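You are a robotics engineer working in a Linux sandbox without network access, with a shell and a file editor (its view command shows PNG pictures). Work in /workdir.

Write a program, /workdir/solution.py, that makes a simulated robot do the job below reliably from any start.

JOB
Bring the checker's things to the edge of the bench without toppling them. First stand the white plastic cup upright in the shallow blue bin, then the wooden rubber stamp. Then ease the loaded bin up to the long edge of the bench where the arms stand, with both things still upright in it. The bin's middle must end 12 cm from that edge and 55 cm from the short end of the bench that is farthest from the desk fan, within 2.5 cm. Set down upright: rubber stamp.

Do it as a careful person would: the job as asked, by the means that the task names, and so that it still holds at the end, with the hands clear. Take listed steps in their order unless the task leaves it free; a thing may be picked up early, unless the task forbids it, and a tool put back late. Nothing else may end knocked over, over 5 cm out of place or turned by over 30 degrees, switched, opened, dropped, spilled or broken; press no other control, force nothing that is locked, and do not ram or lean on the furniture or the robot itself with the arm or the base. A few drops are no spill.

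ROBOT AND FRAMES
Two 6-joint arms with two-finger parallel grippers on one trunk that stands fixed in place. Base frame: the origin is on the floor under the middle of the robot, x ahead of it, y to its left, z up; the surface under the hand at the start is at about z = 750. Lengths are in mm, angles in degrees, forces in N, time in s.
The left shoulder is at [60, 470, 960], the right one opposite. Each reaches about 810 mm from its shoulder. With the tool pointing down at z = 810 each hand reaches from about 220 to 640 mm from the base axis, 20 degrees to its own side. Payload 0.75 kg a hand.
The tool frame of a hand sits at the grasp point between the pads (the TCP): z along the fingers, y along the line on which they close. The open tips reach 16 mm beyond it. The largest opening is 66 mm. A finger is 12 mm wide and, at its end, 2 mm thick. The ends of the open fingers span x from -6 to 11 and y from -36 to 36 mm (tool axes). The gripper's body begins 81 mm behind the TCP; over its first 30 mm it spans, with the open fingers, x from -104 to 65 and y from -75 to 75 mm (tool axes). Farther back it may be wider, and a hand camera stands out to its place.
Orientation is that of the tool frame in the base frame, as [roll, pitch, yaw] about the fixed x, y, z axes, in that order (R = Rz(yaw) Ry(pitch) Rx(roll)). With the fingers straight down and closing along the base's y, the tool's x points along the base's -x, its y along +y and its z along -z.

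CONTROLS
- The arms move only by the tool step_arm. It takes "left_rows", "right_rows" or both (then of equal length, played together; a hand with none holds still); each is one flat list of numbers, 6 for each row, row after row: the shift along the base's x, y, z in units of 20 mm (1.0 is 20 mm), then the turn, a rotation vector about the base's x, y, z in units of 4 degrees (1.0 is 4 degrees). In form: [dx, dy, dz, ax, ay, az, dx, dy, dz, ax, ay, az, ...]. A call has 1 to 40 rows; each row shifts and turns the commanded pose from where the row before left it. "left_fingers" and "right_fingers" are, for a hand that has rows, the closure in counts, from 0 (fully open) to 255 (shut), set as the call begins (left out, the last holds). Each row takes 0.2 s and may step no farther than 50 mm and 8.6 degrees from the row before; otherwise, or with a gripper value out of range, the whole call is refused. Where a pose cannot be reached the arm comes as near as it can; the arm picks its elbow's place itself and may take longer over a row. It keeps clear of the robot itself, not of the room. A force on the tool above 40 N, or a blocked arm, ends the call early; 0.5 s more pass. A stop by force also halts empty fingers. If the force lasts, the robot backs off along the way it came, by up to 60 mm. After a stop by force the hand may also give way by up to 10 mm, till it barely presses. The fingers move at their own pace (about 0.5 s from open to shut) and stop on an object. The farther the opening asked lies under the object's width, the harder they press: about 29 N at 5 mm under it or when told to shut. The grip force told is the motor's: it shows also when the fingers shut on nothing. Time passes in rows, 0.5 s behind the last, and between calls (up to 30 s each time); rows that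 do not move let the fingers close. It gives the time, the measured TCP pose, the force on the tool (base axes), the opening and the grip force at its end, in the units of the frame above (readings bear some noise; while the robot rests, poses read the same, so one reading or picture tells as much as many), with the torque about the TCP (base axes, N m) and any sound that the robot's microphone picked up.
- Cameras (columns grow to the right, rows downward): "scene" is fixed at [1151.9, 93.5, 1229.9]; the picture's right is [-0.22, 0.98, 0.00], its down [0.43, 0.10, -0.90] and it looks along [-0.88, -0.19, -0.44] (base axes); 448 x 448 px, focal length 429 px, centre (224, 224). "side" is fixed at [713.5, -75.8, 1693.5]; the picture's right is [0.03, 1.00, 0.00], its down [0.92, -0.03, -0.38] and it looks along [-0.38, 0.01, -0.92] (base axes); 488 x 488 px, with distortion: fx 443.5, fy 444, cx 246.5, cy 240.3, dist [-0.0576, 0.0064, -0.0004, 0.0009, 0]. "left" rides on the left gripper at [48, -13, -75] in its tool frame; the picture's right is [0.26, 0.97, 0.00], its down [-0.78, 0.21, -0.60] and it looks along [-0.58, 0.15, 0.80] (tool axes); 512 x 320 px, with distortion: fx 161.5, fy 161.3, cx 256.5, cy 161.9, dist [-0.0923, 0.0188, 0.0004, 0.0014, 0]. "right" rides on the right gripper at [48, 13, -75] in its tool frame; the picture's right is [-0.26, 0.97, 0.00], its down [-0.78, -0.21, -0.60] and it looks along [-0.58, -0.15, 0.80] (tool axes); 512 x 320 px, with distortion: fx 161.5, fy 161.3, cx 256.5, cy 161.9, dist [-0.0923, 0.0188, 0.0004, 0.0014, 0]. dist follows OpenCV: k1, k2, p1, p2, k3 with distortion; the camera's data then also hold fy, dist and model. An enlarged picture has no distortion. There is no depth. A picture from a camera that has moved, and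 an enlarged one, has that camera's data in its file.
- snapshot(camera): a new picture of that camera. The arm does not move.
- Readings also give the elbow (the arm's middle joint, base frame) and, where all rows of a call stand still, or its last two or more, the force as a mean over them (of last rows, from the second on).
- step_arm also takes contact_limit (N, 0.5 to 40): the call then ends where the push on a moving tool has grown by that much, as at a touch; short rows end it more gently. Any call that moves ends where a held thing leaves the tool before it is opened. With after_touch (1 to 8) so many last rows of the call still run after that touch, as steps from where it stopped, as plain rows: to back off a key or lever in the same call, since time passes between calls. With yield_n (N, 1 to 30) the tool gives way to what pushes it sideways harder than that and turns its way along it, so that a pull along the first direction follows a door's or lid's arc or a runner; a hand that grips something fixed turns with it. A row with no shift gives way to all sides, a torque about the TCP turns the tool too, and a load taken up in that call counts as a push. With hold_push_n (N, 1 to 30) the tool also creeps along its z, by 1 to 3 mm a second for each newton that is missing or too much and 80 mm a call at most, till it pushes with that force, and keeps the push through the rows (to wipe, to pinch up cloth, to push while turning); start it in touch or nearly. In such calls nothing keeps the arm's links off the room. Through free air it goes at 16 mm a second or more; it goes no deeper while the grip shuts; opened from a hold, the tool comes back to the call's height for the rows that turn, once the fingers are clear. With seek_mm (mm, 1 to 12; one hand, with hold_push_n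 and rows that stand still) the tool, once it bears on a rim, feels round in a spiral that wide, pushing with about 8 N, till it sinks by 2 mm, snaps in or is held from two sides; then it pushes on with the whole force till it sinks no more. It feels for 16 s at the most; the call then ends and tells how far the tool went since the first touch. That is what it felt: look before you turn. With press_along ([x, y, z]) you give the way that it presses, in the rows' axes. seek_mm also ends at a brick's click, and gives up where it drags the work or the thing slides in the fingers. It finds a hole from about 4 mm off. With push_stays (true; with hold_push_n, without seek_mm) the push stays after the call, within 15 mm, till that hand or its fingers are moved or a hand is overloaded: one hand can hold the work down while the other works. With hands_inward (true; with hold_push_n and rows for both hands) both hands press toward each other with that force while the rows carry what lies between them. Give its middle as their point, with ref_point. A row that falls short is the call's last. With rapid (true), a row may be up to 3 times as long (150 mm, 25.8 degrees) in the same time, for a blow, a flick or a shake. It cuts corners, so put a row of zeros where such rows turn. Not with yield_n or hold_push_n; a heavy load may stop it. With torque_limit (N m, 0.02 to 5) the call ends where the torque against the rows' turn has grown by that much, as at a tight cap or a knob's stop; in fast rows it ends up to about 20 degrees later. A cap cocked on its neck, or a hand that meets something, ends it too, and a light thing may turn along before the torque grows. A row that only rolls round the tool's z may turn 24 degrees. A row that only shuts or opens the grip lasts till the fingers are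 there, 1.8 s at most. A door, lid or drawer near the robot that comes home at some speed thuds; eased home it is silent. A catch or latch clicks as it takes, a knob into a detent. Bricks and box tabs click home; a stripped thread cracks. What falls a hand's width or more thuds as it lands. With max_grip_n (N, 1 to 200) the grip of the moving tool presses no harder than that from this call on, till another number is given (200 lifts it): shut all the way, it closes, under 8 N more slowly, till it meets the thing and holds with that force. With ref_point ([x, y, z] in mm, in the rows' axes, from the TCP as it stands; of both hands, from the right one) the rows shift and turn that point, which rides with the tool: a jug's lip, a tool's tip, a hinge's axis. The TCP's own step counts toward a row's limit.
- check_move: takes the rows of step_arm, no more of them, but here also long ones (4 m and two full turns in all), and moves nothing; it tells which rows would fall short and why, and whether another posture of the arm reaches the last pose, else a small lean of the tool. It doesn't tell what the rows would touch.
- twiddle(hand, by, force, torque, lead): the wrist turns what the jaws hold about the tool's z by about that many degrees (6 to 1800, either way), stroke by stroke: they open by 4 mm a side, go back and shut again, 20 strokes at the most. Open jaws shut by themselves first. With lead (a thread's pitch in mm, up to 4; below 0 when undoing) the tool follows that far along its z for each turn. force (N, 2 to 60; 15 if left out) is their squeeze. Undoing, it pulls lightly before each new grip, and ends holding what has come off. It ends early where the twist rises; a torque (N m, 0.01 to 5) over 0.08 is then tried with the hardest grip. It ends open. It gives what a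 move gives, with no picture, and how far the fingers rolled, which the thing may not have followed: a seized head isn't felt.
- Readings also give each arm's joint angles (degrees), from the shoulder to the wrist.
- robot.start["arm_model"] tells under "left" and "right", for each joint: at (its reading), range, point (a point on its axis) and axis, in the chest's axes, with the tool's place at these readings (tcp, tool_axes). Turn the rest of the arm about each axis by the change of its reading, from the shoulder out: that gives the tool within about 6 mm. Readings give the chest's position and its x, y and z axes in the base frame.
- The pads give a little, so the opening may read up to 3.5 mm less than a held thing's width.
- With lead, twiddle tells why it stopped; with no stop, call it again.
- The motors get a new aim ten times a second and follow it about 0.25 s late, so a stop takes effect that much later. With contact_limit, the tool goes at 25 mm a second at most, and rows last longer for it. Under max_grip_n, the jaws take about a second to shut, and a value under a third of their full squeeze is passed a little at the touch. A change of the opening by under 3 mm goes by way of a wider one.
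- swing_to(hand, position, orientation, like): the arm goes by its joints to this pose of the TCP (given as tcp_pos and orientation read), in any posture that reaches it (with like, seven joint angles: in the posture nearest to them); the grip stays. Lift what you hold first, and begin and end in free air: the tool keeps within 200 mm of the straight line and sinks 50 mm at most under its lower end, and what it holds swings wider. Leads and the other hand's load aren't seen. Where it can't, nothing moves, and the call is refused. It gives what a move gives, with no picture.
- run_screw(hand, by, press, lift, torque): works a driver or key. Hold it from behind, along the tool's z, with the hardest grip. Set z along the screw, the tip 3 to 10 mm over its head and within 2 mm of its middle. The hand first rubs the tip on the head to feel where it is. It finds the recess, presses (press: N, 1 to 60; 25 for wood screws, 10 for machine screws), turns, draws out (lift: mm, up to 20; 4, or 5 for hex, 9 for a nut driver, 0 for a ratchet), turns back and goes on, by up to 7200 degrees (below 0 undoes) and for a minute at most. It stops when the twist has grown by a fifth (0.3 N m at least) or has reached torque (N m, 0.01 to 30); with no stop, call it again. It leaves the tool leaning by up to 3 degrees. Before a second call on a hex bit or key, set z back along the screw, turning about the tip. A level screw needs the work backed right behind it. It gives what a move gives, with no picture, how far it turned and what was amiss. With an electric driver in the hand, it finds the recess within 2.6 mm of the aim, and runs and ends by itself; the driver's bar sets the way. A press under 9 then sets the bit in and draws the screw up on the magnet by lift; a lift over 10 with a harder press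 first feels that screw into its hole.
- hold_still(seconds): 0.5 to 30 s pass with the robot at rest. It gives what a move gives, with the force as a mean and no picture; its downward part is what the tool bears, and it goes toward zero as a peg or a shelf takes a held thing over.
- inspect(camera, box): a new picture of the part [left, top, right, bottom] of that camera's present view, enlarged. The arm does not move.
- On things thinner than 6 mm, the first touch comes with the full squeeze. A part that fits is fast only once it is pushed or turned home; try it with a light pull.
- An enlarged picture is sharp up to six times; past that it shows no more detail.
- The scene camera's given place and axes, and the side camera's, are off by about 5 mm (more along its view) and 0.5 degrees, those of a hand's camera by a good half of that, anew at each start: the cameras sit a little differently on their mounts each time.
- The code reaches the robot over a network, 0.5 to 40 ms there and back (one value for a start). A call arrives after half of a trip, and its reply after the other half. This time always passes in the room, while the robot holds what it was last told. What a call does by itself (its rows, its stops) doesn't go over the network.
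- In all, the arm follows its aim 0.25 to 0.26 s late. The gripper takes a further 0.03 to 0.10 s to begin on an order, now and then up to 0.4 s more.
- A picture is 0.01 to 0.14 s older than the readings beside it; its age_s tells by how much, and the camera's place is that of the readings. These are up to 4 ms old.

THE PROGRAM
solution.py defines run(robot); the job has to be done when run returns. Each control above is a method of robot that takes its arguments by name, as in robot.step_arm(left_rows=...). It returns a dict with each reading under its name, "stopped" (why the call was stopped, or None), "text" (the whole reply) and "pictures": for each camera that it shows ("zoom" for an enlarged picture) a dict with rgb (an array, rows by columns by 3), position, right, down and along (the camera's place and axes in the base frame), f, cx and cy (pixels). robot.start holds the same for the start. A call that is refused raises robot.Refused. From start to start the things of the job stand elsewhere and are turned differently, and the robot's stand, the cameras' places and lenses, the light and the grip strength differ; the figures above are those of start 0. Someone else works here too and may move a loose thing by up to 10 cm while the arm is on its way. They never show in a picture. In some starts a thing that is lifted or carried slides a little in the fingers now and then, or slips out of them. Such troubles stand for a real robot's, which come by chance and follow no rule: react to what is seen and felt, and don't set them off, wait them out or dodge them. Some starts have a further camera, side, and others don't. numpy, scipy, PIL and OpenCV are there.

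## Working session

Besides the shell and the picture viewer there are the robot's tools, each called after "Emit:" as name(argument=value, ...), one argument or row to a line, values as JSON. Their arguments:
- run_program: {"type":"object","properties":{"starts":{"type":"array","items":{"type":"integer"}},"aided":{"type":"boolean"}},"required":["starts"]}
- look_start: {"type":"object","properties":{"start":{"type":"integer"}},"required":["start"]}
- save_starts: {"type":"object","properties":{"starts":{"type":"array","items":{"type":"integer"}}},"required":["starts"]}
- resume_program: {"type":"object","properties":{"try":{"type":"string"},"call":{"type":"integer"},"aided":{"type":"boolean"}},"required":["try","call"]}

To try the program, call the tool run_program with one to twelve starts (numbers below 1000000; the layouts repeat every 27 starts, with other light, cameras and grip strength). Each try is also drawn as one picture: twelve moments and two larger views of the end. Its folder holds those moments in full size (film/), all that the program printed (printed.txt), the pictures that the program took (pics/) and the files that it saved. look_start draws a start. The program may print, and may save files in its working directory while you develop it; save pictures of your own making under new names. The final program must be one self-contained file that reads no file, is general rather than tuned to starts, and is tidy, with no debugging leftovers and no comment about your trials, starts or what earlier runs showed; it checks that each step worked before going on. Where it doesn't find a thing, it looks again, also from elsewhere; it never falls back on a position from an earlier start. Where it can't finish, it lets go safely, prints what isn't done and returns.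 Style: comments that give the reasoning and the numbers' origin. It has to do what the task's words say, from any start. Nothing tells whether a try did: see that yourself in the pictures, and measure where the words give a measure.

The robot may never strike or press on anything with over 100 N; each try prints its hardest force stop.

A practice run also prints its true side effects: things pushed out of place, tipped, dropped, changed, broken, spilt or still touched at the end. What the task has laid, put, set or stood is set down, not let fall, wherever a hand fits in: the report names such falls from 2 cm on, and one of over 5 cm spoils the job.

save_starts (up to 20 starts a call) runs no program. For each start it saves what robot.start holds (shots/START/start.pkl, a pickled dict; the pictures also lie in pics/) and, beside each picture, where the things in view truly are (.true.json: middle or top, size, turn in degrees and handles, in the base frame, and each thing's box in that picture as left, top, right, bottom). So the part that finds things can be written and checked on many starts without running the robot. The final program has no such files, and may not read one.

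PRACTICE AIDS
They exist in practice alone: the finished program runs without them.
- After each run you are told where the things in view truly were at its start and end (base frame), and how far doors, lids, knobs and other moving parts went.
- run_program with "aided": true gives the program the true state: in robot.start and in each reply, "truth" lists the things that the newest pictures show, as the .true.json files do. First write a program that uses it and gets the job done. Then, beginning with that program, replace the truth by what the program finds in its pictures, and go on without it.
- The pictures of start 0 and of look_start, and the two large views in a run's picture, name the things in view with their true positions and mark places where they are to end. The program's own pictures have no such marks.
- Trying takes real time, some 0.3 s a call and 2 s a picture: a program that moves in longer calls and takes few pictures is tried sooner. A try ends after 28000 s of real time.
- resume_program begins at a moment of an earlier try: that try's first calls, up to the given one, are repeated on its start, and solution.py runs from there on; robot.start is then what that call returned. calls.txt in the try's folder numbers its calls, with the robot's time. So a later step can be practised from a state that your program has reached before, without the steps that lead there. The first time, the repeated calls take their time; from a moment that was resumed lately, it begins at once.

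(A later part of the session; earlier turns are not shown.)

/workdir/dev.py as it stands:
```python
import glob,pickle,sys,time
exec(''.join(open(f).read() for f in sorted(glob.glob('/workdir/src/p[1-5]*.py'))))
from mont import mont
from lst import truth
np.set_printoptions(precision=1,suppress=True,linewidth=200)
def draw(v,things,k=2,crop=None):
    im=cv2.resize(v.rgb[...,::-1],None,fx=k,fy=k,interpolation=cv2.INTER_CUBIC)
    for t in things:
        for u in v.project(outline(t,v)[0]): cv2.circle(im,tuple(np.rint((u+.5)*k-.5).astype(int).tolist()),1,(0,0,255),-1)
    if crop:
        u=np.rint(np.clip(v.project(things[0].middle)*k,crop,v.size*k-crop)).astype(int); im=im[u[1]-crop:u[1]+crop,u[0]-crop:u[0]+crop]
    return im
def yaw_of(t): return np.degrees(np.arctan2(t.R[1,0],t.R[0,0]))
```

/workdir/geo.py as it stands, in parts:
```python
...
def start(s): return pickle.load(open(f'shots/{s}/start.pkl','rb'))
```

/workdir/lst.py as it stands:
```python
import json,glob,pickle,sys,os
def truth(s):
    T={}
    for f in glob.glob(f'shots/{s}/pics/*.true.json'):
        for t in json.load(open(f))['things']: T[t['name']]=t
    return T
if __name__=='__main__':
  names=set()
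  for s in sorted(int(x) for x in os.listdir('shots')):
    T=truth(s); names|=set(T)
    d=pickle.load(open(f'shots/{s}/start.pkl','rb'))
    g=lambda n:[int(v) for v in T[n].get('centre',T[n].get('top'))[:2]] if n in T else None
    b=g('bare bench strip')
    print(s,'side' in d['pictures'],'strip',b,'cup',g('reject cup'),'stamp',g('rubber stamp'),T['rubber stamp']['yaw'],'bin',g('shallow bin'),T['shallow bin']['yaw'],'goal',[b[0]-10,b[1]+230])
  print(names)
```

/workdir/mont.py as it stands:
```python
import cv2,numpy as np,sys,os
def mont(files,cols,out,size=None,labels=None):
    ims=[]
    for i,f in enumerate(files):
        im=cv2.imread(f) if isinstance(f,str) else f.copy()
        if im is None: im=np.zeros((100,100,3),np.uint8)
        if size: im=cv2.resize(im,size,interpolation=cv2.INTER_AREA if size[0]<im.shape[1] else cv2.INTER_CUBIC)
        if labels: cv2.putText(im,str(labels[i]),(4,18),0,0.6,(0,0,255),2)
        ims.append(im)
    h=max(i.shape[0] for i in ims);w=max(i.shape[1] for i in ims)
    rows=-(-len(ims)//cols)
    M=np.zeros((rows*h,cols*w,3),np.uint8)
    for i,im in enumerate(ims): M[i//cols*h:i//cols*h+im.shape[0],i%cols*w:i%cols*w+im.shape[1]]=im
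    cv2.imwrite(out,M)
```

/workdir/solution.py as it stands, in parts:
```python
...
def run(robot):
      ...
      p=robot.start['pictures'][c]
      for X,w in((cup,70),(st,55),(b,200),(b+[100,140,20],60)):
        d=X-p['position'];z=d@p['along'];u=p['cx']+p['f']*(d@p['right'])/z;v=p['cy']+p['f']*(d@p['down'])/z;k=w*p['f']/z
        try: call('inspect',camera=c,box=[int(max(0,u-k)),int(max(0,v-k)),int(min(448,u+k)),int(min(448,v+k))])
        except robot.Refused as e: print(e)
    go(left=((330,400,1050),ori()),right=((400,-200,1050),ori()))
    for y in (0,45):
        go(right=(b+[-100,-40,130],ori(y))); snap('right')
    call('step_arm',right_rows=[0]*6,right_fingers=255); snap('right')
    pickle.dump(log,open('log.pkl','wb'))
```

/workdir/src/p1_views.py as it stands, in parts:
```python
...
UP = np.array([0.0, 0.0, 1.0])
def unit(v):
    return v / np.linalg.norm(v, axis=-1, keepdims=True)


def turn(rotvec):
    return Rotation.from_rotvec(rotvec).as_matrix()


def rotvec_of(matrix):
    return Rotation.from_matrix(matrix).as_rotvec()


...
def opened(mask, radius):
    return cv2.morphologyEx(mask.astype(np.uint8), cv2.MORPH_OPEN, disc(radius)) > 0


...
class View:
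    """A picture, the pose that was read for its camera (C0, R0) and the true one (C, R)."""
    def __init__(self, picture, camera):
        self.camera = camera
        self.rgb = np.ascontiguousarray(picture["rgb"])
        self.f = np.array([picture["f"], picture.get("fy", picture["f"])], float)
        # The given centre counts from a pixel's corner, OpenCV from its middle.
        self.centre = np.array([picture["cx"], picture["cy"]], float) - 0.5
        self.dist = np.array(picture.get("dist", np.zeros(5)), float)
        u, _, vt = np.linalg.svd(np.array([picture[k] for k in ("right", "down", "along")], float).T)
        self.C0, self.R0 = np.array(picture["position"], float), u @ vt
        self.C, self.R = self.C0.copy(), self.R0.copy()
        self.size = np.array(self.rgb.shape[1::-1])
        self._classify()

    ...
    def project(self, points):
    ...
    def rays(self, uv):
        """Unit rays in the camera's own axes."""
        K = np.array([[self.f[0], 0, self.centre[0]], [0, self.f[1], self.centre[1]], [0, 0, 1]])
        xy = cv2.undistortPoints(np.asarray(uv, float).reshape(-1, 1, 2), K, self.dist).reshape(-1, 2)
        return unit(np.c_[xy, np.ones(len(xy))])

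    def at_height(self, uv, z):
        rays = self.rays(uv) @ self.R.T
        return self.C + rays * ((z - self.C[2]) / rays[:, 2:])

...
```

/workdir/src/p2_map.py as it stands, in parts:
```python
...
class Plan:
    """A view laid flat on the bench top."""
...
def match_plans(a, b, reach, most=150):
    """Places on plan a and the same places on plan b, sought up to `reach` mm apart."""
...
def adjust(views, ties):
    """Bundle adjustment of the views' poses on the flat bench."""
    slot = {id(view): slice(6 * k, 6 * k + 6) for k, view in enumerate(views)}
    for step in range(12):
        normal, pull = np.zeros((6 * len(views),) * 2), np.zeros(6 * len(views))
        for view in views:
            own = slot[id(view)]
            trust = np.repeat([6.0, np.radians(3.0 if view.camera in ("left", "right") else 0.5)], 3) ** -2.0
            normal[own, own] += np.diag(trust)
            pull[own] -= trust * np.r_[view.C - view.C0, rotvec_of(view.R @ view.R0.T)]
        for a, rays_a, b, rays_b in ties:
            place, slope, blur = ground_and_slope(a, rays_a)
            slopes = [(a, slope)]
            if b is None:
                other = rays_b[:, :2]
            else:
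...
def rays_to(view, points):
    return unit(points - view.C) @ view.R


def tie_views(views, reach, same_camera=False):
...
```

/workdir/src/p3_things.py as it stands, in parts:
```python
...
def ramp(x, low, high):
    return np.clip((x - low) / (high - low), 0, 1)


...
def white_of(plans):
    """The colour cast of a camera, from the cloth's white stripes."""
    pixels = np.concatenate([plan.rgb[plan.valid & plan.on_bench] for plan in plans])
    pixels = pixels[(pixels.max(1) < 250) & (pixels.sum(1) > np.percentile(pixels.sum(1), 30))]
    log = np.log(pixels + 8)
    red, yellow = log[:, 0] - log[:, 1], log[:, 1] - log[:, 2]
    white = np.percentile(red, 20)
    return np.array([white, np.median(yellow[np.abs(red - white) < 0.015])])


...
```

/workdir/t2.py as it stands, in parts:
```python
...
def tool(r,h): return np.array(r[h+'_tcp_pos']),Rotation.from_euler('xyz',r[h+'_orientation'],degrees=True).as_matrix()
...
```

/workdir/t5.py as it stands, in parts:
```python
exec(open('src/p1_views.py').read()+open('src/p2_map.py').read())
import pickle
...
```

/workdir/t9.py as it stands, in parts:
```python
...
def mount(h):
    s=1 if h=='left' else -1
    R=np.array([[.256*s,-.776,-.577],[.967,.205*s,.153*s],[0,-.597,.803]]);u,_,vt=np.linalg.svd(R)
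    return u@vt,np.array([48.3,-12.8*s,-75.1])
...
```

View /workdir/v/a.png

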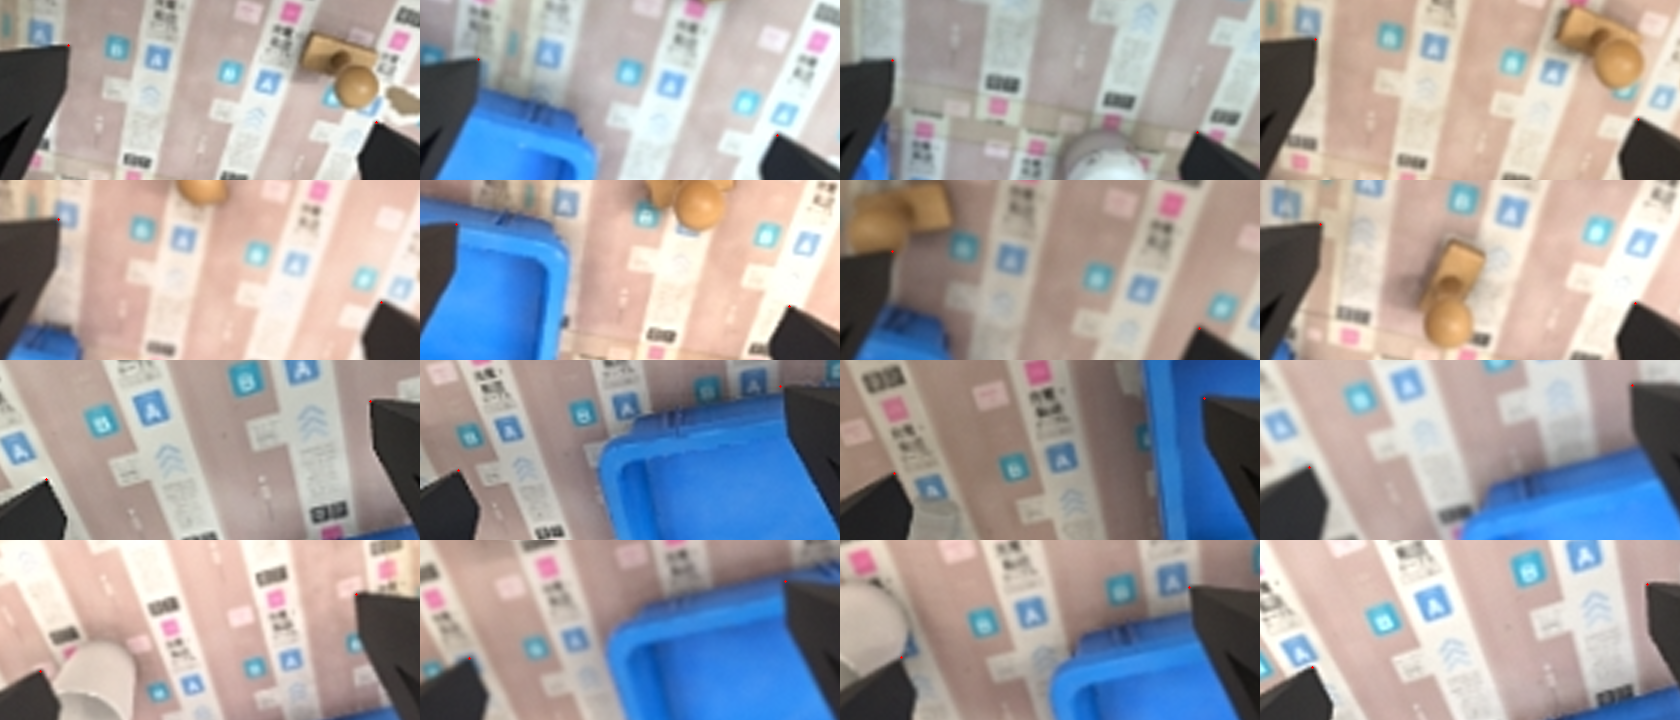

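```bash
cd /workdir && python3 - <<'E'
import pickle,numpy as np
r=pickle.load(open('shots/0/start.pkl','rb'))
print(r.keys())
for k,v in r['arm_model']['left'].items(): print(k,np.round(v,2).tolist() if not isinstance(v,str) else v)
print(r['chest position'],r['chest axes'])
E
python3 lst.py | head -27; python3 -c "
from mont import mont
mont([f'shots/{s}/pics/000_scene.png' for s in (0,5,15,24)],4,'v/a.png')"; ls shots/0/pics
```

```text
dict_keys(['stopped', 'text', 't', 'left_tcp_pos', 'left_orientation', 'left_wrist_force', 'left_torque', 'left_finger_gap', 'left_finger_force', 'left_joint angles', 'left_elbow', 'right_tcp_pos', 'right_orientation', 'right_wrist_force', 'right_torque', 'right_finger_gap', 'right_finger_force', 'right_joint angles', 'right_elbow', 'chest position', 'chest axes', 'pictures', 'arm_model'])
at [52.24, 18.85, 0.01, 78.17, 0.16, 83.81, 52.15]
range [[-175.0, 175.0], [-104.0, 70.0], [0.0, 0.0], [2.0, 178.0], [-175.0, 175.0], [-105.0, 126.0], [-175.0, 175.0]]
point [[60.0, 470.0, -48.0], [60.0, 470.0, 0.0], [60.0, 470.0, 0.0], [153.9, 348.8, 264.7], [275.4, 191.9, 240.2], [336.2, 113.4, 228.0], [335.1, 114.5, 123.3]]
axis [[0.0, 0.0, -1.0], [0.79, 0.61, 0.0], [0.0, 0.0, 0.0], [0.79, 0.61, 0.0], [-0.61, 0.78, 0.12], [0.79, 0.61, -0.0], [0.01, -0.01, 1.0]]
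0 True strip [370, -100] cup [475, -343] stamp [398, 232] 142.0 bin [555, -13] 180.0 goal [360, 130]
1 True strip [370, -150] cup [426, -432] stamp [359, 212] 106.0 bin [567, -171] 180.0 goal [360, 80]
2 True strip [370, -100] cup [477, -367] stamp [337, 293] 65.0 bin [545, -66] -180.0 goal [360, 130]
3 True strip [370, -150] cup [299, -192] stamp [340, 204] 15.0 bin [578, -143] -180.0 goal [360, 80]
4 True strip [420, -100] cup [328, -334] stamp [493, 209] -69.0 bin [617, -82] -180.0 goal [410, 130]
5 True strip [370, -250] cup [330, -339] stamp [357, 139] 91.0 bin [653, -225] 180.0 goal [360, -20]
6 True strip [370, -50] cup [295, -202] stamp [306, 191] -140.0 bin [534, 8] 180.0 goal [360, 180]
7 True strip [320, -150] cup [348, -407] stamp [346, 29] -156.0 bin [583, -116] 180.0 goal [310, 80]
8 True strip [370, -100] cup [294, -189] stamp [359, 264] 83.0 bin [611, -108] 180.0 goal [360, 130]
9 True strip [370, -100] cup [395, -250] stamp [340, 151] -151.0 bin [599, -51] 180.0 goal [360, 130]
10 True strip [370, -50] cup [296, -191] stamp [366, 191] 119.0 bin [509, -31] -180.0 goal [360, 180]
11 True strip [370, -150] cup [415, -338] stamp [384, 29] -65.0 bin [547, -68] -180.0 goal [360, 80]
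12 True strip [370, -150] cup [304, -231] stamp [457, 76] 169.0 bin [633, -166] 180.0 goal [360, 80]
13 True strip [320, -50] cup [405, -208] stamp [416, 374] 44.0 bin [554, 32] 180.0 goal [310, 180]
14 True strip [320, 0] cup [321, -305] stamp [367, 360] -47.0 bin [556, 31] 180.0 goal [310, 230]
15 True strip [320, -100] cup [330, -405] stamp [315, 99] -61.0 bin [553, -59] 180.0 goal [310, 130]
16 True strip [370, -100] cup [418, -372] stamp [325, 134] -135.0 bin [509, -134] 180.0 goal [360, 130]
17 True strip [370, -50] cup [344, -289] stamp [423, 199] -140.0 bin [548, -28] 180.0 goal [360, 180]
18 True strip [370, -50] cup [401, -282] stamp [385, 185] -77.0 bin [535, -21] 180.0 goal [360, 180]
19 True strip [370, -150] cup [304, -274] stamp [433, 211] 43.0 bin [550, -155] -180.0 goal [360, 80]
20 True strip [370, -150] cup [298, -392] stamp [439, 181] 116.0 bin [625, -111] -180.0 goal [360, 80]
21 True strip [320, -100] cup [417, -233] stamp [223, 208] 151.0 bin [558, 27] -180.0 goal [310, 130]
22 True strip [320, -100] cup [410, -389] stamp [365, 352] -91.0 bin [586, -159] 180.0 goal [310, 130]
23 True strip [370, -100] cup [394, -361] stamp [331, 272] 2.0 bin [576, -167] 180.0 goal [360, 130]
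24 True strip [370, -50] cup [314, -113] stamp [339, 169] 75.0 bin [572, -1] -180.0 goal [360, 180]
25 True strip [320, -150] cup [298, -228] stamp [347, 258] -142.0 bin [532, -27] 180.0 goal [310, 80]
26 True strip [370, -100] cup [335, -234] stamp [357, 78] -110.0 bin [552, -180] 180.0 goal [360, 130]
000_left.json
000_left.png
000_left.true.json
000_right.json
000_right.png
000_right.true.json
000_scene.json
000_scene.png
000_scene.true.json
000_side.json
000_side.png
000_side.true.jsonTraceback (most recent call last):
  File "<stdin>", line 4, in <module>
    return _wrapfunc(a, 'round', decimals=decimals, out=out)
    return _wrapit(obj, method, *args, **kwds)
    result = getattr(arr, method)(*args, **kwds)
numpy._core._exceptions._UFuncOutputCastingError: Cannot cast ufunc 'multiply' output from dtype('float64') to dtype('bool') with casting rule 'same_kind'
```

View /workdir/v/a.png

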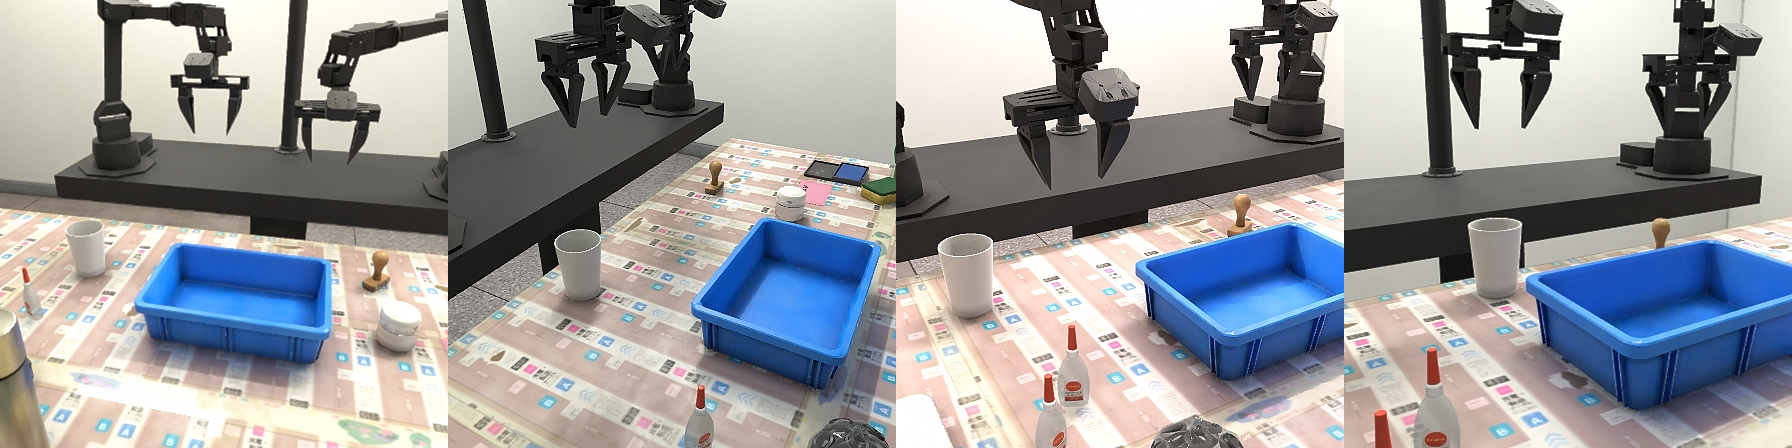

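```bash
cd /workdir && cat > t10.py <<'E'
from dev import *
def tri(obs):
    A=np.zeros((3,3));b=np.zeros(3)
    for s,uv in obs:
        v=View(pickle.load(open(f'shots/{s}/start.pkl','rb'))['pictures']['scene'],'scene')
        d=v.R@v.rays([uv])[0];M=np.eye(3)-np.outer(d,d);A+=M;b+=M@v.C
    return np.linalg.solve(A,b)
print(tri([(24,(417,177)),(5,(275,102))]),tri([(24,(415,202)),(5,(275,121))]))
v=View(pickle.load(open(f'shots/0/start.pkl','rb'))['pictures']['scene'],'scene')
for z in (820,835,850): print(z,v.at_height([(55,174),(300,191)],z))
r=pickle.load(open('shots/0/start.pkl','rb'));m=r['arm_model']['left'];print({k:m[k] for k in m if k not in('at','range','point','axis')},r['chest axes'])
E
python3 t10.py
```

```text
[154.9 621.4 825.6] [164.4 609.1 768.2]
820 [[ 130.2 -622.5  820. ]
 [ 110.2   62.7  820. ]]
835 [[ 167.6 -596.3  835. ]
 [ 148.3   63.8  835. ]]
850 [[ 205.  -570.1  850. ]
 [ 186.4   65.   850. ]]
{'slides': [False, False, False, False, False, False, False], 'tcp': [334.1, 115.4, 28.3], 'tool_axes': [[-0.9999, 0.0003, 0.0102], [0.0004, 1.0, 0.0098], [-0.0102, 0.0098, -0.9999]]} [[1.0, 0.0, 0.0], [0.0, 1.0, 0.0], [0.0, 0.0, 1.0]]
```

```bash
cd /workdir && cat > src/p4_arm.py <<'E'


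FULL_GAP = 66.0
TOOL_DOWN = np.diag([-1.0, 1.0, -1.0])
# Of the seven joint readings the third has no range: the arms have six joints.
JOINTS = [0, 1, 3, 4, 5, 6]
# The sharp corner of each open fingertip in tool axes, as the hand cameras see it.
FINGERTIPS = np.array([[7.5, -33.7, 16.5], [7.5, 33.7, 16.5]])
ROW_SECONDS = 0.2


class Trouble(Exception):
    """A step did not work out."""


def wrapped(angle):
    return (angle + np.pi) % (2 * np.pi) - np.pi


def pointing(yaw, tilt=0.0):
    """The tool straight down, tilted forward about its closing line, then turned about the vertical (degrees)."""
    return turn(UP * np.radians(yaw)) @ turn([0, -np.radians(tilt), 0]) @ TOOL_DOWN


def yaw_of(R):
    """The tool's turn about the vertical, taken from its closing line."""
    return np.arctan2(-R[0, 1], R[1, 1])


class Arm:
    """One arm. Its readings are off by some degrees, so its true pose comes from a model taught by its camera."""

    def __init__(self, robot, name, readings):
        self.robot, self.name, self.readings = robot, name, readings
        model, chest = robot.start["arm_model"][name], np.array(robot.start["chest position"])
        axes = np.array(robot.start["chest axes"])
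        self.points = chest + np.array(model["point"])[JOINTS] @ axes
        self.axes = unit(np.array(model["axis"])[JOINTS] @ axes)
        self.zero = np.radians(model["at"])[JOINTS]
        self.limits = np.radians(model["range"])[JOINTS]
        self.tool = (np.array(model["tool_axes"]) @ axes).T, chest + np.array(model["tcp"]) @ axes
        self.shoulder = self.points[1]
        self.side = np.sign(self.shoulder[1])
        # The camera's mount in tool axes, as the robot's data give it.
        right, along = unit(np.array([0.256 * self.side, 0.967, 0])), np.array([-0.577, 0.153 * self.side, 0.803])
        along = unit(along - right * (along @ right))
        self.mount_R = np.array([right, np.cross(along, right), along]).T
        self.mount_p = np.array([48.3, -12.8 * self.side, -75.1])
        # Six joint offsets, then a shift and a turn of the whole arm.
        self.errors = np.zeros(12)
        self.sightings = []

    @property
    def joints(self):
        return np.radians(self.readings[self.name + "_joint angles"])[JOINTS]

    @property
    def gap(self):
        return self.readings[self.name + "_finger_gap"]

    def chain(self, joints):
        """Tool axes, TCP and Jacobian for each row of joint angles."""
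        joints = np.atleast_2d(joints)
        R, t = np.tile(np.eye(3), (len(joints), 1, 1)), np.zeros((len(joints), 3))
        points, axes = [], []
        for k in range(6):
            points.append(R @ self.points[k] + t)
            axes.append(R @ self.axes[k])
            R = R @ turn(np.outer(joints[:, k] - self.zero[k], self.axes[k]))
            t = points[-1] - R @ self.points[k]
        p = R @ self.tool[1] + t
        columns = [np.c_[np.cross(axis, p - point), axis] for point, axis in zip(points, axes)]
        return R @ self.tool[0], p, np.stack(columns, -1)

    def truly(self, joints):
        R, p, slope = self.chain(joints + self.errors[:6])
        whole = turn(self.errors[9:])
        return whole @ R, p @ whole.T + self.errors[6:9], slope

    @property
    def pose(self):
        R, p, _ = self.truly(self.joints)
        return R[0], p[0]

    @property
    def camera_pose(self):
        R, p = self.pose
        return R @ self.mount_R, p + R @ self.mount_p

    def find_mount(self, views):
        """Corrects the camera's place on the gripper by where it sees the open fingertips."""
        # Only what rides with the camera stays black in all of its pictures.
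        bright = np.max([view.rgb.max(2) / view.level for view in views], 0).astype(np.float32)
        soft = cv2.GaussianBlur(ramp(bright, 0.3, 0.55), (0, 0), 0.8)
        black = np.argwhere(opened(bright < 0.42, 1))[:, ::-1]
        eye = copy.copy(views[0])
        eye.R, eye.C = self.mount_R, self.mount_p
        seen = []
        for tip in FINGERTIPS:
            expected = eye.project(tip)
            way = eye.project(tip + [2, -np.sign(tip[1]), 2]) - expected
            near = black[np.linalg.norm(black - expected, axis=1) < 22]
            if not len(near):
                return
            corner = near[(near @ way).argmax()].astype(np.float32).reshape(1, 1, 2)
            seen.append(cv2.cornerSubPix(soft, corner, (4, 4), (-1, -1), (3, 30, 0.01)).ravel())
        # Half a pixel of measuring error against 3 mm of mounting error.
        best = optimize.least_squares(lambda shift: np.r_[(eye.project(FINGERTIPS - shift) - seen).ravel() / 0.5, shift / 3],
                                      np.zeros(3))
        if best.cost < 10:
            self.mount_p = self.mount_p + best.x

    def learn(self, joints, view):
        """Refits the errors to all camera poses found so far. The newest counts most, for sag and play vary."""
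        seen_R = view.R @ self.mount_R.T
        self.sightings.append((joints, seen_R, view.C - seen_R @ self.mount_p))
        joints, seen_R, seen_p = (np.array(column) for column in zip(*self.sightings))
        weights = np.tile(np.repeat([1.0, np.radians(0.2)], 3) ** -2, (len(joints), 1))
        weights[-1] *= 8
        trust = np.repeat([np.radians(3), np.radians(3), 4.0, np.radians(0.5)], 3) ** -2
        for _ in range(3):
            R, p, slope = self.truly(joints)
            miss = np.c_[seen_p - p, rotvec_of(seen_R @ R.transpose(0, 2, 1))]
            whole = np.tile(np.eye(6), (len(joints), 1, 1))
            whole[:, :3, 3:] = np.cross(p[:, None], np.eye(3))
            slope = np.concatenate([slope, whole], 2)
            self.errors += np.linalg.solve(np.einsum("nij,ni,nik->jk", slope, weights, slope) + np.diag(trust),
                                           np.einsum("nij,ni,ni->j", slope, weights, miss) - trust * self.errors)

    def heading(self, R, p):
        """The tool's yaw, counted so that it jumps only where the wrist's roll ends: facing its own shoulder."""
        outward = np.arctan2(*(p - self.shoulder)[1::-1])
        return outward + wrapped(yaw_of(R) - outward)

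    def solve(self, R, p):
        """Joint readings that put the tool truly at each pose, and the degrees left to a joint's limit."""
        R, p = np.reshape(R, (-1, 3, 3)), np.reshape(p, (-1, 3))
        joints = np.tile(self.zero, (len(p), 1))
        # The search begins from the start posture, swung and rolled toward the pose.
        outward = np.arctan2(*(np.r_[[self.tool[1]], p] - self.shoulder).T[1::-1])
        joints[:, 0] += (outward[1:] - outward[0]) * np.sign(self.axes[0, 2])
        roll = np.array([yaw_of(each) for each in R]) - outward[1:] - (yaw_of(self.tool[0]) - outward[0])
        joints[:, 5] += roll * np.sign(self.axes[5, 2])
        # A radian of turn weighs as much as the 200 mm from the wrist to the TCP.
        scale = np.repeat([1.0, 200.0], 3)
        for _ in range(25):
            now_R, now_p, slope = self.truly(joints)
            miss = np.c_[p - now_p, rotvec_of(R @ now_R.transpose(0, 2, 1))] * scale
            if np.abs(miss).max() < 0.05:
                break
            slope = slope * scale[:, None]
            normal = slope.transpose(0, 2, 1) @ slope + 100 * np.eye(6)
            step = np.linalg.solve(normal, slope.transpose(0, 2, 1) @ miss[..., None])[..., 0]
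            joints += step / np.maximum(1, np.abs(step).max(1, keepdims=True) / 0.4)
        joints = wrapped(joints)
        spare = np.degrees(np.minimum(joints - self.limits[:, 0], self.limits[:, 1] - joints).min(1))
        return joints, np.where(np.abs(miss).max(1) < 1, spare, -np.inf)

    def rows_to(self, R, p, count):
        """Rows that start and end softly and take the tool straight to a true pose."""
        (from_R, to_R), (from_p, to_p), _ = self.chain(np.r_[[self.joints], self.solve(R, p)[0]])
        spin = self.heading(to_R, to_p) - self.heading(from_R, from_p)
        lean = rotvec_of(turn(-spin * UP) @ to_R @ from_R.T)
        pace = np.minimum(np.minimum(np.arange(count), np.arange(count)[::-1]) + 1, 3)
        share = np.r_[0, np.cumsum(pace) / pace.sum()]
        way = turn(np.outer(share * spin, UP)) @ turn(np.outer(share, lean))
        turns = np.degrees(rotvec_of(way[1:] @ way[:-1].transpose(0, 2, 1)))
        return np.c_[np.outer(np.diff(share), to_p - from_p) / 20, turns / 4]

    def rows_needed(self, R, p, speed):
        now_R, now_p = self.pose
        spin = self.heading(R, p) - self.heading(now_R, now_p)
        angle = np.degrees(abs(spin) + np.linalg.norm(rotvec_of(turn(-spin * UP) @ R @ now_R.T)))
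        # 6.5 degrees keeps a row under its limit of 8.6; the soft start and end add two rows.
        steady = max(np.linalg.norm(p - now_p) / (speed * ROW_SECONDS), angle / 6.5)
        return 1 if steady < 0.7 else int(min(steady + 3, 38))

    def step(self, **arguments):
        reply = self.robot.step_arm(**arguments)
        self.readings.update(reply)
        return reply["stopped"]

    def off(self, R, p):
        """How far the tool is from a pose: mm, with a degree counted as 1.5 mm (the length of a held thing)."""
        now_R, now_p = self.pose
        return max(np.linalg.norm(p - now_p), 1.5 * np.degrees(np.linalg.norm(rotvec_of(R @ now_R.T))))

    def move(self, R, p, speed=170, within=None):
        """Goes straight to a true pose. The soft joints fall short, so it adds the rest till it is within reach."""
        for _ in range(6):
            go_together({self: (R, p)}, speed)
            if within is None or self.off(R, p) < within:
                break

    def fingers(self, gap):
        counts = int(round(255 * (1 - gap / FULL_GAP)))
        self.step(**{self.name + "_rows": [0] * 24, self.name + "_fingers": counts})


def go_together(poses, speed=170):
    """One call that moves each arm to its pose. Two still rows at the end let the lagging joints arrive."""
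    count = max(arm.rows_needed(R, p, speed) for arm, (R, p) in poses.items())
    rows = {arm.name + "_rows": arm.rows_to(R, p, count).ravel().tolist() + [0] * 12 for arm, (R, p) in poses.items()}
    stopped = next(iter(poses)).step(**rows)
    if stopped:
        raise Trouble(f"a move was stopped: {stopped}")
E
sed -i '1s/^/import copy\n/' src/p1_views.py
cat > src/p5_room.py <<'E'


class Mosaic:
    """The plans of the survey blended into one, each cell mostly from the views that show it sharpest."""

    def __init__(self, plans):
        weights = [cv2.blur((plan.valid * plan.sharpness ** 3).astype(np.float32), (5, 5)) * plan.valid for plan in plans]
        total = sum(weights)
        self.valid = total > 0
        self.detail = sum(plan.detail * (weight / (total + 1e-9))[..., None] for plan, weight in zip(plans, weights))


class Room:
    """The robot's two arms and its cameras, all tied to one map of the bench."""

    def __init__(self, robot):
        self.robot = robot
        readings = dict(robot.start)
        self.arms = {name: Arm(robot, name, readings) for name in ("left", "right")}
        self.fixed = [name for name in robot.start["pictures"] if name not in self.arms]
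        self.reference, self.mosaic = {}, None

    def snapshot(self, camera):
        view = View(self.robot.snapshot(camera=camera)["pictures"][camera], camera)
        if camera in self.arms:
            view.joints = self.arms[camera].joints
        return view

    def both_to(self, x, y, z, yaw=0, tilt=0):
        go_together({arm: (pointing(arm.side * yaw, tilt), np.array([x, arm.side * y, z], float))
                     for arm in self.arms.values()})

    def survey(self):
        """Pictures the bench from above with both hands, and finds from the cloth's print where they truly were."""
        views = []
        for x, y in ((340, 150), (490, 170), (480, 430), (290, 400), (310, 600)):
            self.both_to(x, y, 1080)
            views += [self.snapshot(name) for name in self.arms]
        views += [self.snapshot(name) for name in self.fixed]
        # 24 mm is under half the cloth's stripe period; one hand's views err alike, so they are tied first.
        tie_views(views, 24, same_camera=True)
        tie_views(views, 24)
        tie_views(views, 8)
        plans = [Plan(view) for view in views]
        self.mosaic = Mosaic(plans)
        for camera in list(self.arms) + self.fixed:
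            own = [view for view in views if view.camera == camera]
            white = white_of([plan for plan, view in zip(plans, views) if view.camera == camera])
            for view in own:
                view.white = white
            self.reference[camera] = own[-1]
            if camera in self.arms:
                self.arms[camera].find_mount(own)
                for view in own:
                    self.arms[camera].learn(view.joints, view)
        return views, plans

    def picture(self, camera):
        """A new picture with its camera's true pose."""
        view, known = self.snapshot(camera), self.reference[camera]
        view.white, view.R, view.C = known.white, known.R, known.C
        if camera in self.arms:
            arm = self.arms[camera]
            view.R, view.C = view.R0, view.C0 = arm.camera_pose
            view.doubt = (3.0, 0.6)
            here, there = match_plans(Plan(view), self.mosaic, 14)
            view.ties = len(here)
            if len(here) >= 20:
                adjust([view], [(view, rays_to(view, here), None, there)])
                arm.learn(view.joints, view)
        return view
E
python3 - <<'E'
import re
s=open('src/p1_views.py').read()
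s=s.replace("""        self.size = np.array""","""        # How far the read pose may be off (mm, degrees): a hand's by its joints, a fixed camera's by its mount.
        self.doubt = (6.0, 3.0 if camera in ("left", "right") else 0.5)
        self.joints = None
        self.size = np.array""")
open('src/p1_views.py','w').write(s)
s=open('src/p2_map.py').read()
s=s.replace("""np.repeat([6.0, np.radians(3.0 if view.camera in ("left", "right") else 0.5)], 3)""","""np.repeat([view.doubt[0], np.radians(view.doubt[1])], 3)""")
open('src/p2_map.py','w').write(s)
s=open('src/p3_things.py').read()
s=s.replace("""    pixels = np.concatenate([plan.rgb[plan.valid & plan.on_bench] for plan in plans])""","""    ahead = (np.abs(Plan.POINTS[..., :2] - [470, 0]) < [170, 500]).all(-1)
    pixels = np.concatenate([plan.rgb[plan.valid & ahead] for plan in plans])""")
open('src/p3_things.py','w').write(s)
E
cat > main_x.py <<'E'


def run(robot):
    import pickle,time
    np.set_printoptions(precision=1,suppress=True,linewidth=200)
    t=time.time()
    room=Room(robot)
    views,plans=room.survey()
    print('survey',round(time.time()-t))
    ends=[]
    for pose in ((380,520,1100,62,62),(330,640,1130,50,55)):
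        room.both_to(*pose)
        ends+=[room.picture(n) for n in room.arms]
    room.both_to(310,600,1080)
    for v in ends: print(v.camera,v.ties,v.C-v.C0,np.degrees(rotvec_of(v.R@v.R0.T)))
    for v in views+ends: v.likeness={}
    pickle.dump([v.__dict__ for v in views+ends],open('views.pkl','wb'))
E
cat > build.sh <<'E'
cat src/p*.py ${1:-main_x.py} > solution.py
E
sh build.sh; sed -i 's/^def yaw_of(t)/def yaw_t(t)/; s/p\[1-5\]/p[1-9]/' dev.py; python3 - <<'E'
from dev import *
class Rb: start=pickle.load(open('shots/0/start.pkl','rb'))
room=Room(Rb)
for a in room.arms.values():
    print(a.pose, a.camera_pose, View(Rb.start['pictures'][a.name],a.name).C0)
    for x,y,z,yaw,tilt in ((340,150,1080,0,0),(490,170,1080,0,0),(480,430,1080,0,0),(290,400,1080,0,0),(310,600,1080,0,0),(380,520,1100,62,62),(330,640,1130,50,55),(600,0,820,0,0),(600,0,820,-40,25)):
        R,p=pointing(a.side*yaw,tilt),np.array([x,a.side*y,z],float)
        q,sp=a.solve(R,p);n=a.rows_needed(R,p,170);print(np.degrees(q),sp,n,np.linalg.norm(a.rows_to(R,p,n).reshape(-1,2,3),axis=2).max(0)*[20,4])
E
```

```text
(array([[-1., -0., -0.],
       [-0.,  1.,  0.],
       [ 0.,  0., -1.]]), array([334.1, 115.7, 987.9])) (array([[-0.3,  0.8,  0.6],
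       [ 1. ,  0.2,  0.2],
       [ 0. ,  0.6, -0.8]]), array([ 286.7,  102. , 1063.4])) [ 285.6  102.3 1063.9]
[[48.8 13.6 68.4  0.  98.1 48.8]] [27.9] 5 [32.8  0.3]
[[ 34.9  42.7  20.6   0.  116.2  34.9]] [-inf] 8 [30.5  0.2]
[[ 5.5 12.9 69.4  0.  97.8  5.4]] [28.2] 13 [32.6  0.1]
[[ 16.9 -22.3 108.6   0.   93.8  16.9]] [32.2] 11 [33.6  0.1]
[[-27.4 -14.5 101.8  -0.   92.8 -27.5]] [33.2] 17 [32.9  0.1]
[[ 24.  -17.2 120.8 -63.3  80.2 100.2]] [45.8] 22 [21.1  4.4]
[[-15.1 -36.2 124.8 -38.4  48.9  49.3]] [53.2] 19 [32.   4.4]
[[41.  75.5  8.1  0.  90.1 41. ]] [-inf] 12 [27.   0.7]
[[41.2 72.8 16.  -0.5 65.3  1.2]] [-inf] 13 [28.7  4.4]
(array([[-1., -0., -0.],
       [-0.,  1., -0.],
       [ 0., -0., -1.]]), array([ 327. , -133.7, 1028.8])) (array([[ 0.3,  0.8,  0.6],
       [ 1. , -0.2, -0.2],
       [-0. ,  0.6, -0.8]]), array([ 279.4, -120.3, 1104.2])) [ 279.6 -119.1 1104.3]
[[48.8 13.5 68.4  0.  98.1 48.7]] [27.9] 4 [18.4  0.3]
[[ 34.9  42.4  21.1   0.  116.   34.9]] [-inf] 8 [28.1  0.2]
[[ 5.4 12.8 69.4  0.  97.8  5.4]] [28.2] 12 [33.7  0.1]
[[ 16.9 -22.3 108.6   0.   93.8  16.9]] [32.2] 11 [30.4  0.1]
[[-27.5 -14.6 101.8  -0.   92.8 -27.5]] [33.2] 16 [33.5  0.1]
[[ 24.  -17.2 120.8 -63.3  80.2 100.2]] [45.8] 22 [19.8  4.4]
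[[-15.2 -36.2 124.8 -38.4  48.8  49.2]] [53.2] 19 [30.4  4.4]
[[41.  72.7 13.6  0.  86.6 41. ]] [-inf] 13 [28.   0.7]
[[41.2 70.1 21.4 -0.5 62.6  1.2]] [-inf] 13 [31.7  4.4]
```

```bash
cd /workdir && sed -i 's/((340, 150), (490, 170), (480, 430), (290, 400), (310, 600))/((340, 160), (460, 200), (480, 430), (290, 400), (310, 600))/' src/p5_room.py && sh build.sh
```

```text
(no output)
```

Emit:
run_program(
  starts=[2,5,12,14,21,4],
)

```text
start 2: the program ran to its end; ended at 34 s after 24 calls; force stops 0; side effects: none; picture: runs/006_start2/film.png
truly, at the start (base frame, mm): reject cup middle [477.0, -367.0, 800.0], turned -57.0 degrees; shallow blue bin top [545.0, -66.0, 754.0], turned -180.0 degrees; rubber stamp middle [337.0, 293.0, 788.0], turned 65.0 degrees; shallow bin middle [545.0, -66.0, 789.0], turned -180.0 degrees; bare bench strip top [370.0, -100.0, 750.0], turned 90.0 degrees; dial middle [555.0, 250.0, 798.0], turned to 0.0 degrees (shut 0.0, open 355.0); clockwork timer middle [555.0, 250.0, 767.0], turned -110.0 degrees; nozzle cap middle [635.0, -365.0, 838.0], turned 65.0 degrees
truly, at the end (base frame, mm): reject cup middle [477.0, -367.0, 800.0], turned -57.0 degrees; shallow blue bin top [545.0, -66.0, 754.0], turned -180.0 degrees; rubber stamp middle [337.0, 293.0, 788.0], turned 65.0 degrees; shallow bin middle [545.0, -66.0, 789.0], turned -180.0 degrees; bare bench strip top [370.0, -100.0, 750.0], turned 90.0 degrees; bench scale tare button middle [579.0, -645.0, 769.0], slid to -0.0 (shut 0.0, open 2.0)
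truly, parts that move: dial turns from 0 (shut) to 355 (open) degrees: 0 at the start, 0 to 0 on the way, 0 at the end; bench scale tare button slides from 0 (shut) to 2 (open) mm: -0 at the start, -0 to -0 on the way, -0 at the end; desk fan vanes turns from 0 (shut) to 180 (open) degrees: 0 at the start, 0 to 0 on the way, 0 at the end
survey 43
left 0 [0. 0. 0.] [0. 0. 0.]
right 65 [-1.4  0.5  0.1] [0.2 0.1 0.1]
left 0 [0. 0. 0.] [-0.  0.  0.]
right 59 [-0.4 -0.5 -0.7] [-0.1  0.1  0.1]

start 5: the program ran to its end; ended at 35 s after 24 calls; force stops 0; side effects: none; picture: runs/006_start5/film.png
truly, at the start (base frame, mm): reject cup middle [330.0, -339.0, 800.0], turned 129.0 degrees; shallow blue bin top [653.0, -225.0, 754.0], turned 180.0 degrees; rubber stamp middle [357.0, 139.0, 788.0], turned 91.0 degrees; shallow bin middle [653.0, -225.0, 789.0], turned 180.0 degrees; bare bench strip top [370.0, -250.0, 750.0], turned 90.0 degrees; dial middle [555.0, 100.0, 798.0], turned to 0.0 degrees (shut 0.0, open 355.0); nozzle cap middle [635.0, -515.0, 838.0], turned 65.0 degrees; clockwork timer middle [555.0, 100.0, 767.0], turned -110.0 degrees; fresh glue bottle middle [635.0, -515.0, 798.0], turned 65.0 degrees
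truly, at the end (base frame, mm): reject cup middle [330.0, -339.0, 800.0], turned 129.0 degrees; shallow blue bin top [653.0, -225.0, 754.0], turned 180.0 degrees; rubber stamp middle [357.0, 139.0, 788.0], turned 91.0 degrees; shallow bin middle [653.0, -225.0, 789.0], turned 180.0 degrees; bare bench strip top [370.0, -250.0, 750.0], turned 90.0 degrees; nozzle cap middle [635.0, -515.0, 838.0], turned 65.0 degrees
truly, parts that move: dial turns from 0 (shut) to 355 (open) degrees: 0 at the start, 0 to 0 on the way, 0 at the end
survey 42
left 0 [0. 0. 0.] [0. 0. 0.]
right 37 [-0.7  0.4 -0.5] [ 0.5  0.  -0.9]
left 0 [0. 0. 0.] [-0.  0.  0.]
right 63 [ 1.4 -0.3  0.4] [ 0.1  0.1 -0.2]

start 12: the program ran to its end; ended at 36 s after 24 calls; force stops 0; side effects: none; picture: runs/006_start12/film.png
truly, at the start (base frame, mm): reject cup middle [304.0, -231.0, 800.0], turned -106.0 degrees; shallow blue bin top [633.0, -166.0, 754.0], turned 180.0 degrees; rubber stamp middle [457.0, 76.0, 788.0], turned 169.0 degrees; shallow bin middle [633.0, -166.0, 789.0], turned 180.0 degrees; bare bench strip top [370.0, -150.0, 750.0], turned 90.0 degrees; nozzle cap middle [635.0, -415.0, 838.0], turned 65.0 degrees; fresh glue bottle middle [635.0, -415.0, 798.0], turned 65.0 degrees; dial middle [555.0, 200.0, 798.0], turned to 0.0 degrees (shut 0.0, open 355.0); clockwork timer middle [555.0, 200.0, 767.0], turned -110.0 degrees; nozzle cap middle [700.0, -470.0, 838.0], turned 115.0 degrees; fresh glue bottle middle [700.0, -470.0, 798.0], turned 115.0 degrees; tyre bag middle [793.0, -362.0, 775.0]; batch card middle [570.0, 340.0, 751.0], turned 94.0 degrees
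truly, at the end (base frame, mm): reject cup middle [304.0, -231.0, 800.0], turned -106.0 degrees; shallow blue bin top [633.0, -166.0, 754.0], turned 180.0 degrees; rubber stamp middle [457.0, 76.0, 788.0], turned 169.0 degrees; shallow bin middle [633.0, -166.0, 789.0], turned 180.0 degrees; bare bench strip top [370.0, -150.0, 750.0], turned 90.0 degrees
truly, parts that move: dial turns from 0 (shut) to 355 (open) degrees: 0 at the start, 0 to 0 on the way, 0 at the end; bench scale tare button slides from 0 (shut) to 2 (open) mm: -0 at the start, -0 to -0 on the way, -0 at the end; desk fan vanes turns from 0 (shut) to 180 (open) degrees: 0 at the start, 0 to 0 on the way, 0 at the end
survey 32
left 0 [0. 0. 0.] [ 0. -0. -0.]
right 66 [-0.9  0.1 -1. ] [-0.4  0.2  0.6]
left 0 [0. 0. 0.] [-0.  0. -0.]
right 57 [ 0.9  0.9 -1. ] [-0.1 -0.   0. ]

start 14: the program ran to its end; ended at 36 s after 24 calls; force stops 0; side effects: none; picture: runs/006_start14/film.png
truly, at the start (base frame, mm): reject cup middle [321.0, -305.0, 800.0], turned 92.0 degrees; shallow blue bin top [556.0, 31.0, 754.0], turned 180.0 degrees; rubber stamp middle [367.0, 360.0, 788.0], turned -47.0 degrees; shallow bin middle [556.0, 31.0, 789.0], turned 180.0 degrees; bare bench strip top [320.0, 0.0, 750.0], turned 90.0 degrees; dial middle [505.0, 350.0, 798.0], turned to 0.0 degrees (shut 0.0, open 355.0); clockwork timer middle [505.0, 350.0, 767.0], turned -110.0 degrees; batch card middle [520.0, 490.0, 751.0], turned 94.0 degrees; plastic flower middle [723.0, 420.0, 752.0], turned 153.0 degrees; nozzle cap middle [585.0, -265.0, 838.0], turned 65.0 degrees; sponge middle [675.0, 550.0, 766.0]; ink pad middle [545.0, 635.0, 758.0], turned 90.0 degrees; plastic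 flower middle [766.0, 390.0, 752.0], turned 12.0 degrees; fresh glue bottle middle [585.0, -265.0, 798.0], turned 65.0 degrees; plastic flower middle [786.0, 397.0, 752.0], turned -35.0 degrees; plain toy head middle [808.0, 255.0, 779.0], turned -61.0 degrees
truly, at the end (base frame, mm): reject cup middle [321.0, -305.0, 800.0], turned 92.0 degrees; shallow blue bin top [556.0, 31.0, 754.0], turned 180.0 degrees; rubber stamp middle [367.0, 360.0, 788.0], turned -47.0 degrees; shallow bin middle [556.0, 31.0, 789.0], turned 180.0 degrees; bare bench strip top [320.0, 0.0, 750.0], turned 90.0 degrees; desk fan vanes middle [611.0, -777.0, 1015.0], turned to 0.0 degrees (shut 0.0, open 180.0); bench scale tare button middle [529.0, -545.0, 769.0], slid to -0.0 (shut 0.0, open 2.0); batch card middle [520.0, 490.0, 751.0], turned 94.0 degrees; desk fan middle [593.0, -814.0, 949.0], turned 155.0 degrees; dial middle [505.0, 350.0, 798.0], turned to 0.0 degrees (shut 0.0, open 355.0)
truly, parts that move: dial turns from 0 (shut) to 355 (open) degrees: 0 at the start, 0 to 0 on the way, 0 at the end; bench scale tare button slides from 0 (shut) to 2 (open) mm: -0 at the start, -0 to -0 on the way, -0 at the end; desk fan vanes turns from 0 (shut) to 180 (open) degrees: 0 at the start, 0 to 0 on the way, 0 at the end; desk fan speed dial turns from 0 (shut) to 120 (open) degrees: 0 at the start, 0 to 0 on the way, 0 at the end
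survey 40
left 0 [0. 0. 0.] [ 0. -0.  0.]
right 71 [-0.2  0.7 -0.2] [ 0.2 -0.   0.1]
left 0 [0. 0. 0.] [0. 0. 0.]
right 37 [0.5 0.3 1.4] [ 0.1  0.2 -0.1]

start 21: the program ran to its end; ended at 34 s after 24 calls; force stops 0; side effects: none; picture: runs/006_start21/film.png
truly, at the start (base frame, mm): reject cup middle [417.0, -233.0, 800.0], turned -141.0 degrees; shallow blue bin top [558.0, 27.0, 754.0], turned -180.0 degrees; rubber stamp middle [223.0, 208.0, 788.0], turned 151.0 degrees; shallow bin middle [558.0, 27.0, 789.0], turned -180.0 degrees; bare bench strip top [320.0, -100.0, 750.0], turned 90.0 degrees; dial middle [505.0, 250.0, 798.0], turned to 0.0 degrees (shut 0.0, open 355.0); clockwork timer middle [505.0, 250.0, 767.0], turned -110.0 degrees; batch card middle [520.0, 390.0, 751.0], turned 94.0 degrees; fresh glue bottle middle [585.0, -365.0, 798.0], turned 65.0 degrees; tyre bag middle [744.0, -311.0, 775.0]
truly, at the end (base frame, mm): reject cup middle [417.0, -233.0, 800.0], turned -141.0 degrees; shallow blue bin top [558.0, 27.0, 754.0], turned -180.0 degrees; rubber stamp middle [223.0, 208.0, 788.0], turned 151.0 degrees; shallow bin middle [558.0, 27.0, 789.0], turned -180.0 degrees; bare bench strip top [320.0, -100.0, 750.0], turned 90.0 degrees; bench scale tare button middle [529.0, -645.0, 769.0], slid to -0.0 (shut 0.0, open 2.0); desk fan vanes middle [611.0, -876.0, 1015.0], turned to 0.0 degrees (shut 0.0, open 180.0); ink pad middle [545.0, 535.0, 758.0], turned 90.0 degrees; nozzle cap middle [585.0, -365.0, 838.0], turned 65.0 degrees; bench scale middle [615.0, -590.0, 759.0], turned -90.0 degrees; batch card middle [520.0, 390.0, 751.0], turned 94.0 degrees
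truly, parts that move: dial turns from 0 (shut) to 355 (open) degrees: 0 at the start, 0 to 0 on the way, 0 at the end; bench scale tare button slides from 0 (shut) to 2 (open) mm: -0 at the start, -0 to -0 on the way, -0 at the end; desk fan vanes turns from 0 (shut) to 180 (open) degrees: 0 at the start, 0 to 0 on the way, 0 at the end
survey 31
left 0 [0. 0. 0.] [ 0. -0. -0.]
right 75 [-0.4 -0.1 -1. ] [ 0.2 -0.1  0.1]
left 0 [0. 0. 0.] [ 0. -0. -0.]
right 59 [-2.  -0.5 -1.5] [-0.1 -0.   0.1]

start 4: the program ran to its end; ended at 36 s after 24 calls; force stops 0; side effects: none; picture: runs/006_start4/film.png
truly, at the start (base frame, mm): reject cup middle [328.0, -334.0, 800.0], turned -3.0 degrees; shallow blue bin top [617.0, -82.0, 754.0], turned -180.0 degrees; rubber stamp middle [493.0, 209.0, 788.0], turned -69.0 degrees; shallow bin middle [617.0, -82.0, 789.0], turned -180.0 degrees; bare bench strip top [420.0, -100.0, 750.0], turned 90.0 degrees; nozzle cap middle [685.0, -365.0, 838.0], turned 65.0 degrees; dial middle [605.0, 250.0, 798.0], turned to 0.0 degrees (shut 0.0, open 355.0); clockwork timer middle [605.0, 250.0, 767.0], turned -110.0 degrees; fresh glue bottle middle [685.0, -365.0, 798.0], turned 65.0 degrees
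truly, at the end (base frame, mm): reject cup middle [328.0, -334.0, 800.0], turned -3.0 degrees; shallow blue bin top [617.0, -82.0, 754.0], turned -180.0 degrees; rubber stamp middle [493.0, 209.0, 788.0], turned -69.0 degrees; shallow bin middle [617.0, -82.0, 789.0], turned -180.0 degrees; bare bench strip top [420.0, -100.0, 750.0], turned 90.0 degrees
truly, parts that move: dial turns from 0 (shut) to 355 (open) degrees: 0 at the start, 0 to 0 on the way, 0 at the end; bench scale tare button slides from 0 (shut) to 2 (open) mm: -0 at the start, -0 to -0 on the way, -0 at the end
survey 36
left 0 [0. 0. 0.] [0. 0. 0.]
right 60 [ 0.6  1.2 -0.3] [0.3 0.4 0.1]
left 0 [0. 0. 0.] [0. 0. 0.]
right 64 [-0.4  2.  -1. ] [ 0.1  0.1 -0.1]
```

```bash
cd /workdir && cat >> dev.py <<'E'
def load_views(path):
    V=[]
    for d in pickle.load(open(path,'rb')):
        v=View.__new__(View); v.__dict__.update(d); V.append(v)
    return V
E
cat > t11.py <<'E'
from dev import *
ims=[]
for s in (2,5,12,14,21,4):
    V=load_views(f'runs/006_start{s}/views.pkl')
    for i in (-3,-1): ims.append(V[i].rgb[:220,60:460,::-1])
    if s in(2,12):
        for i in (-4,-2): ims.append(V[i].rgb[:220,60:460,::-1])
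mont(ims,4,'v/a.png')
E
python3 t11.py
```

```text
(no output)
```

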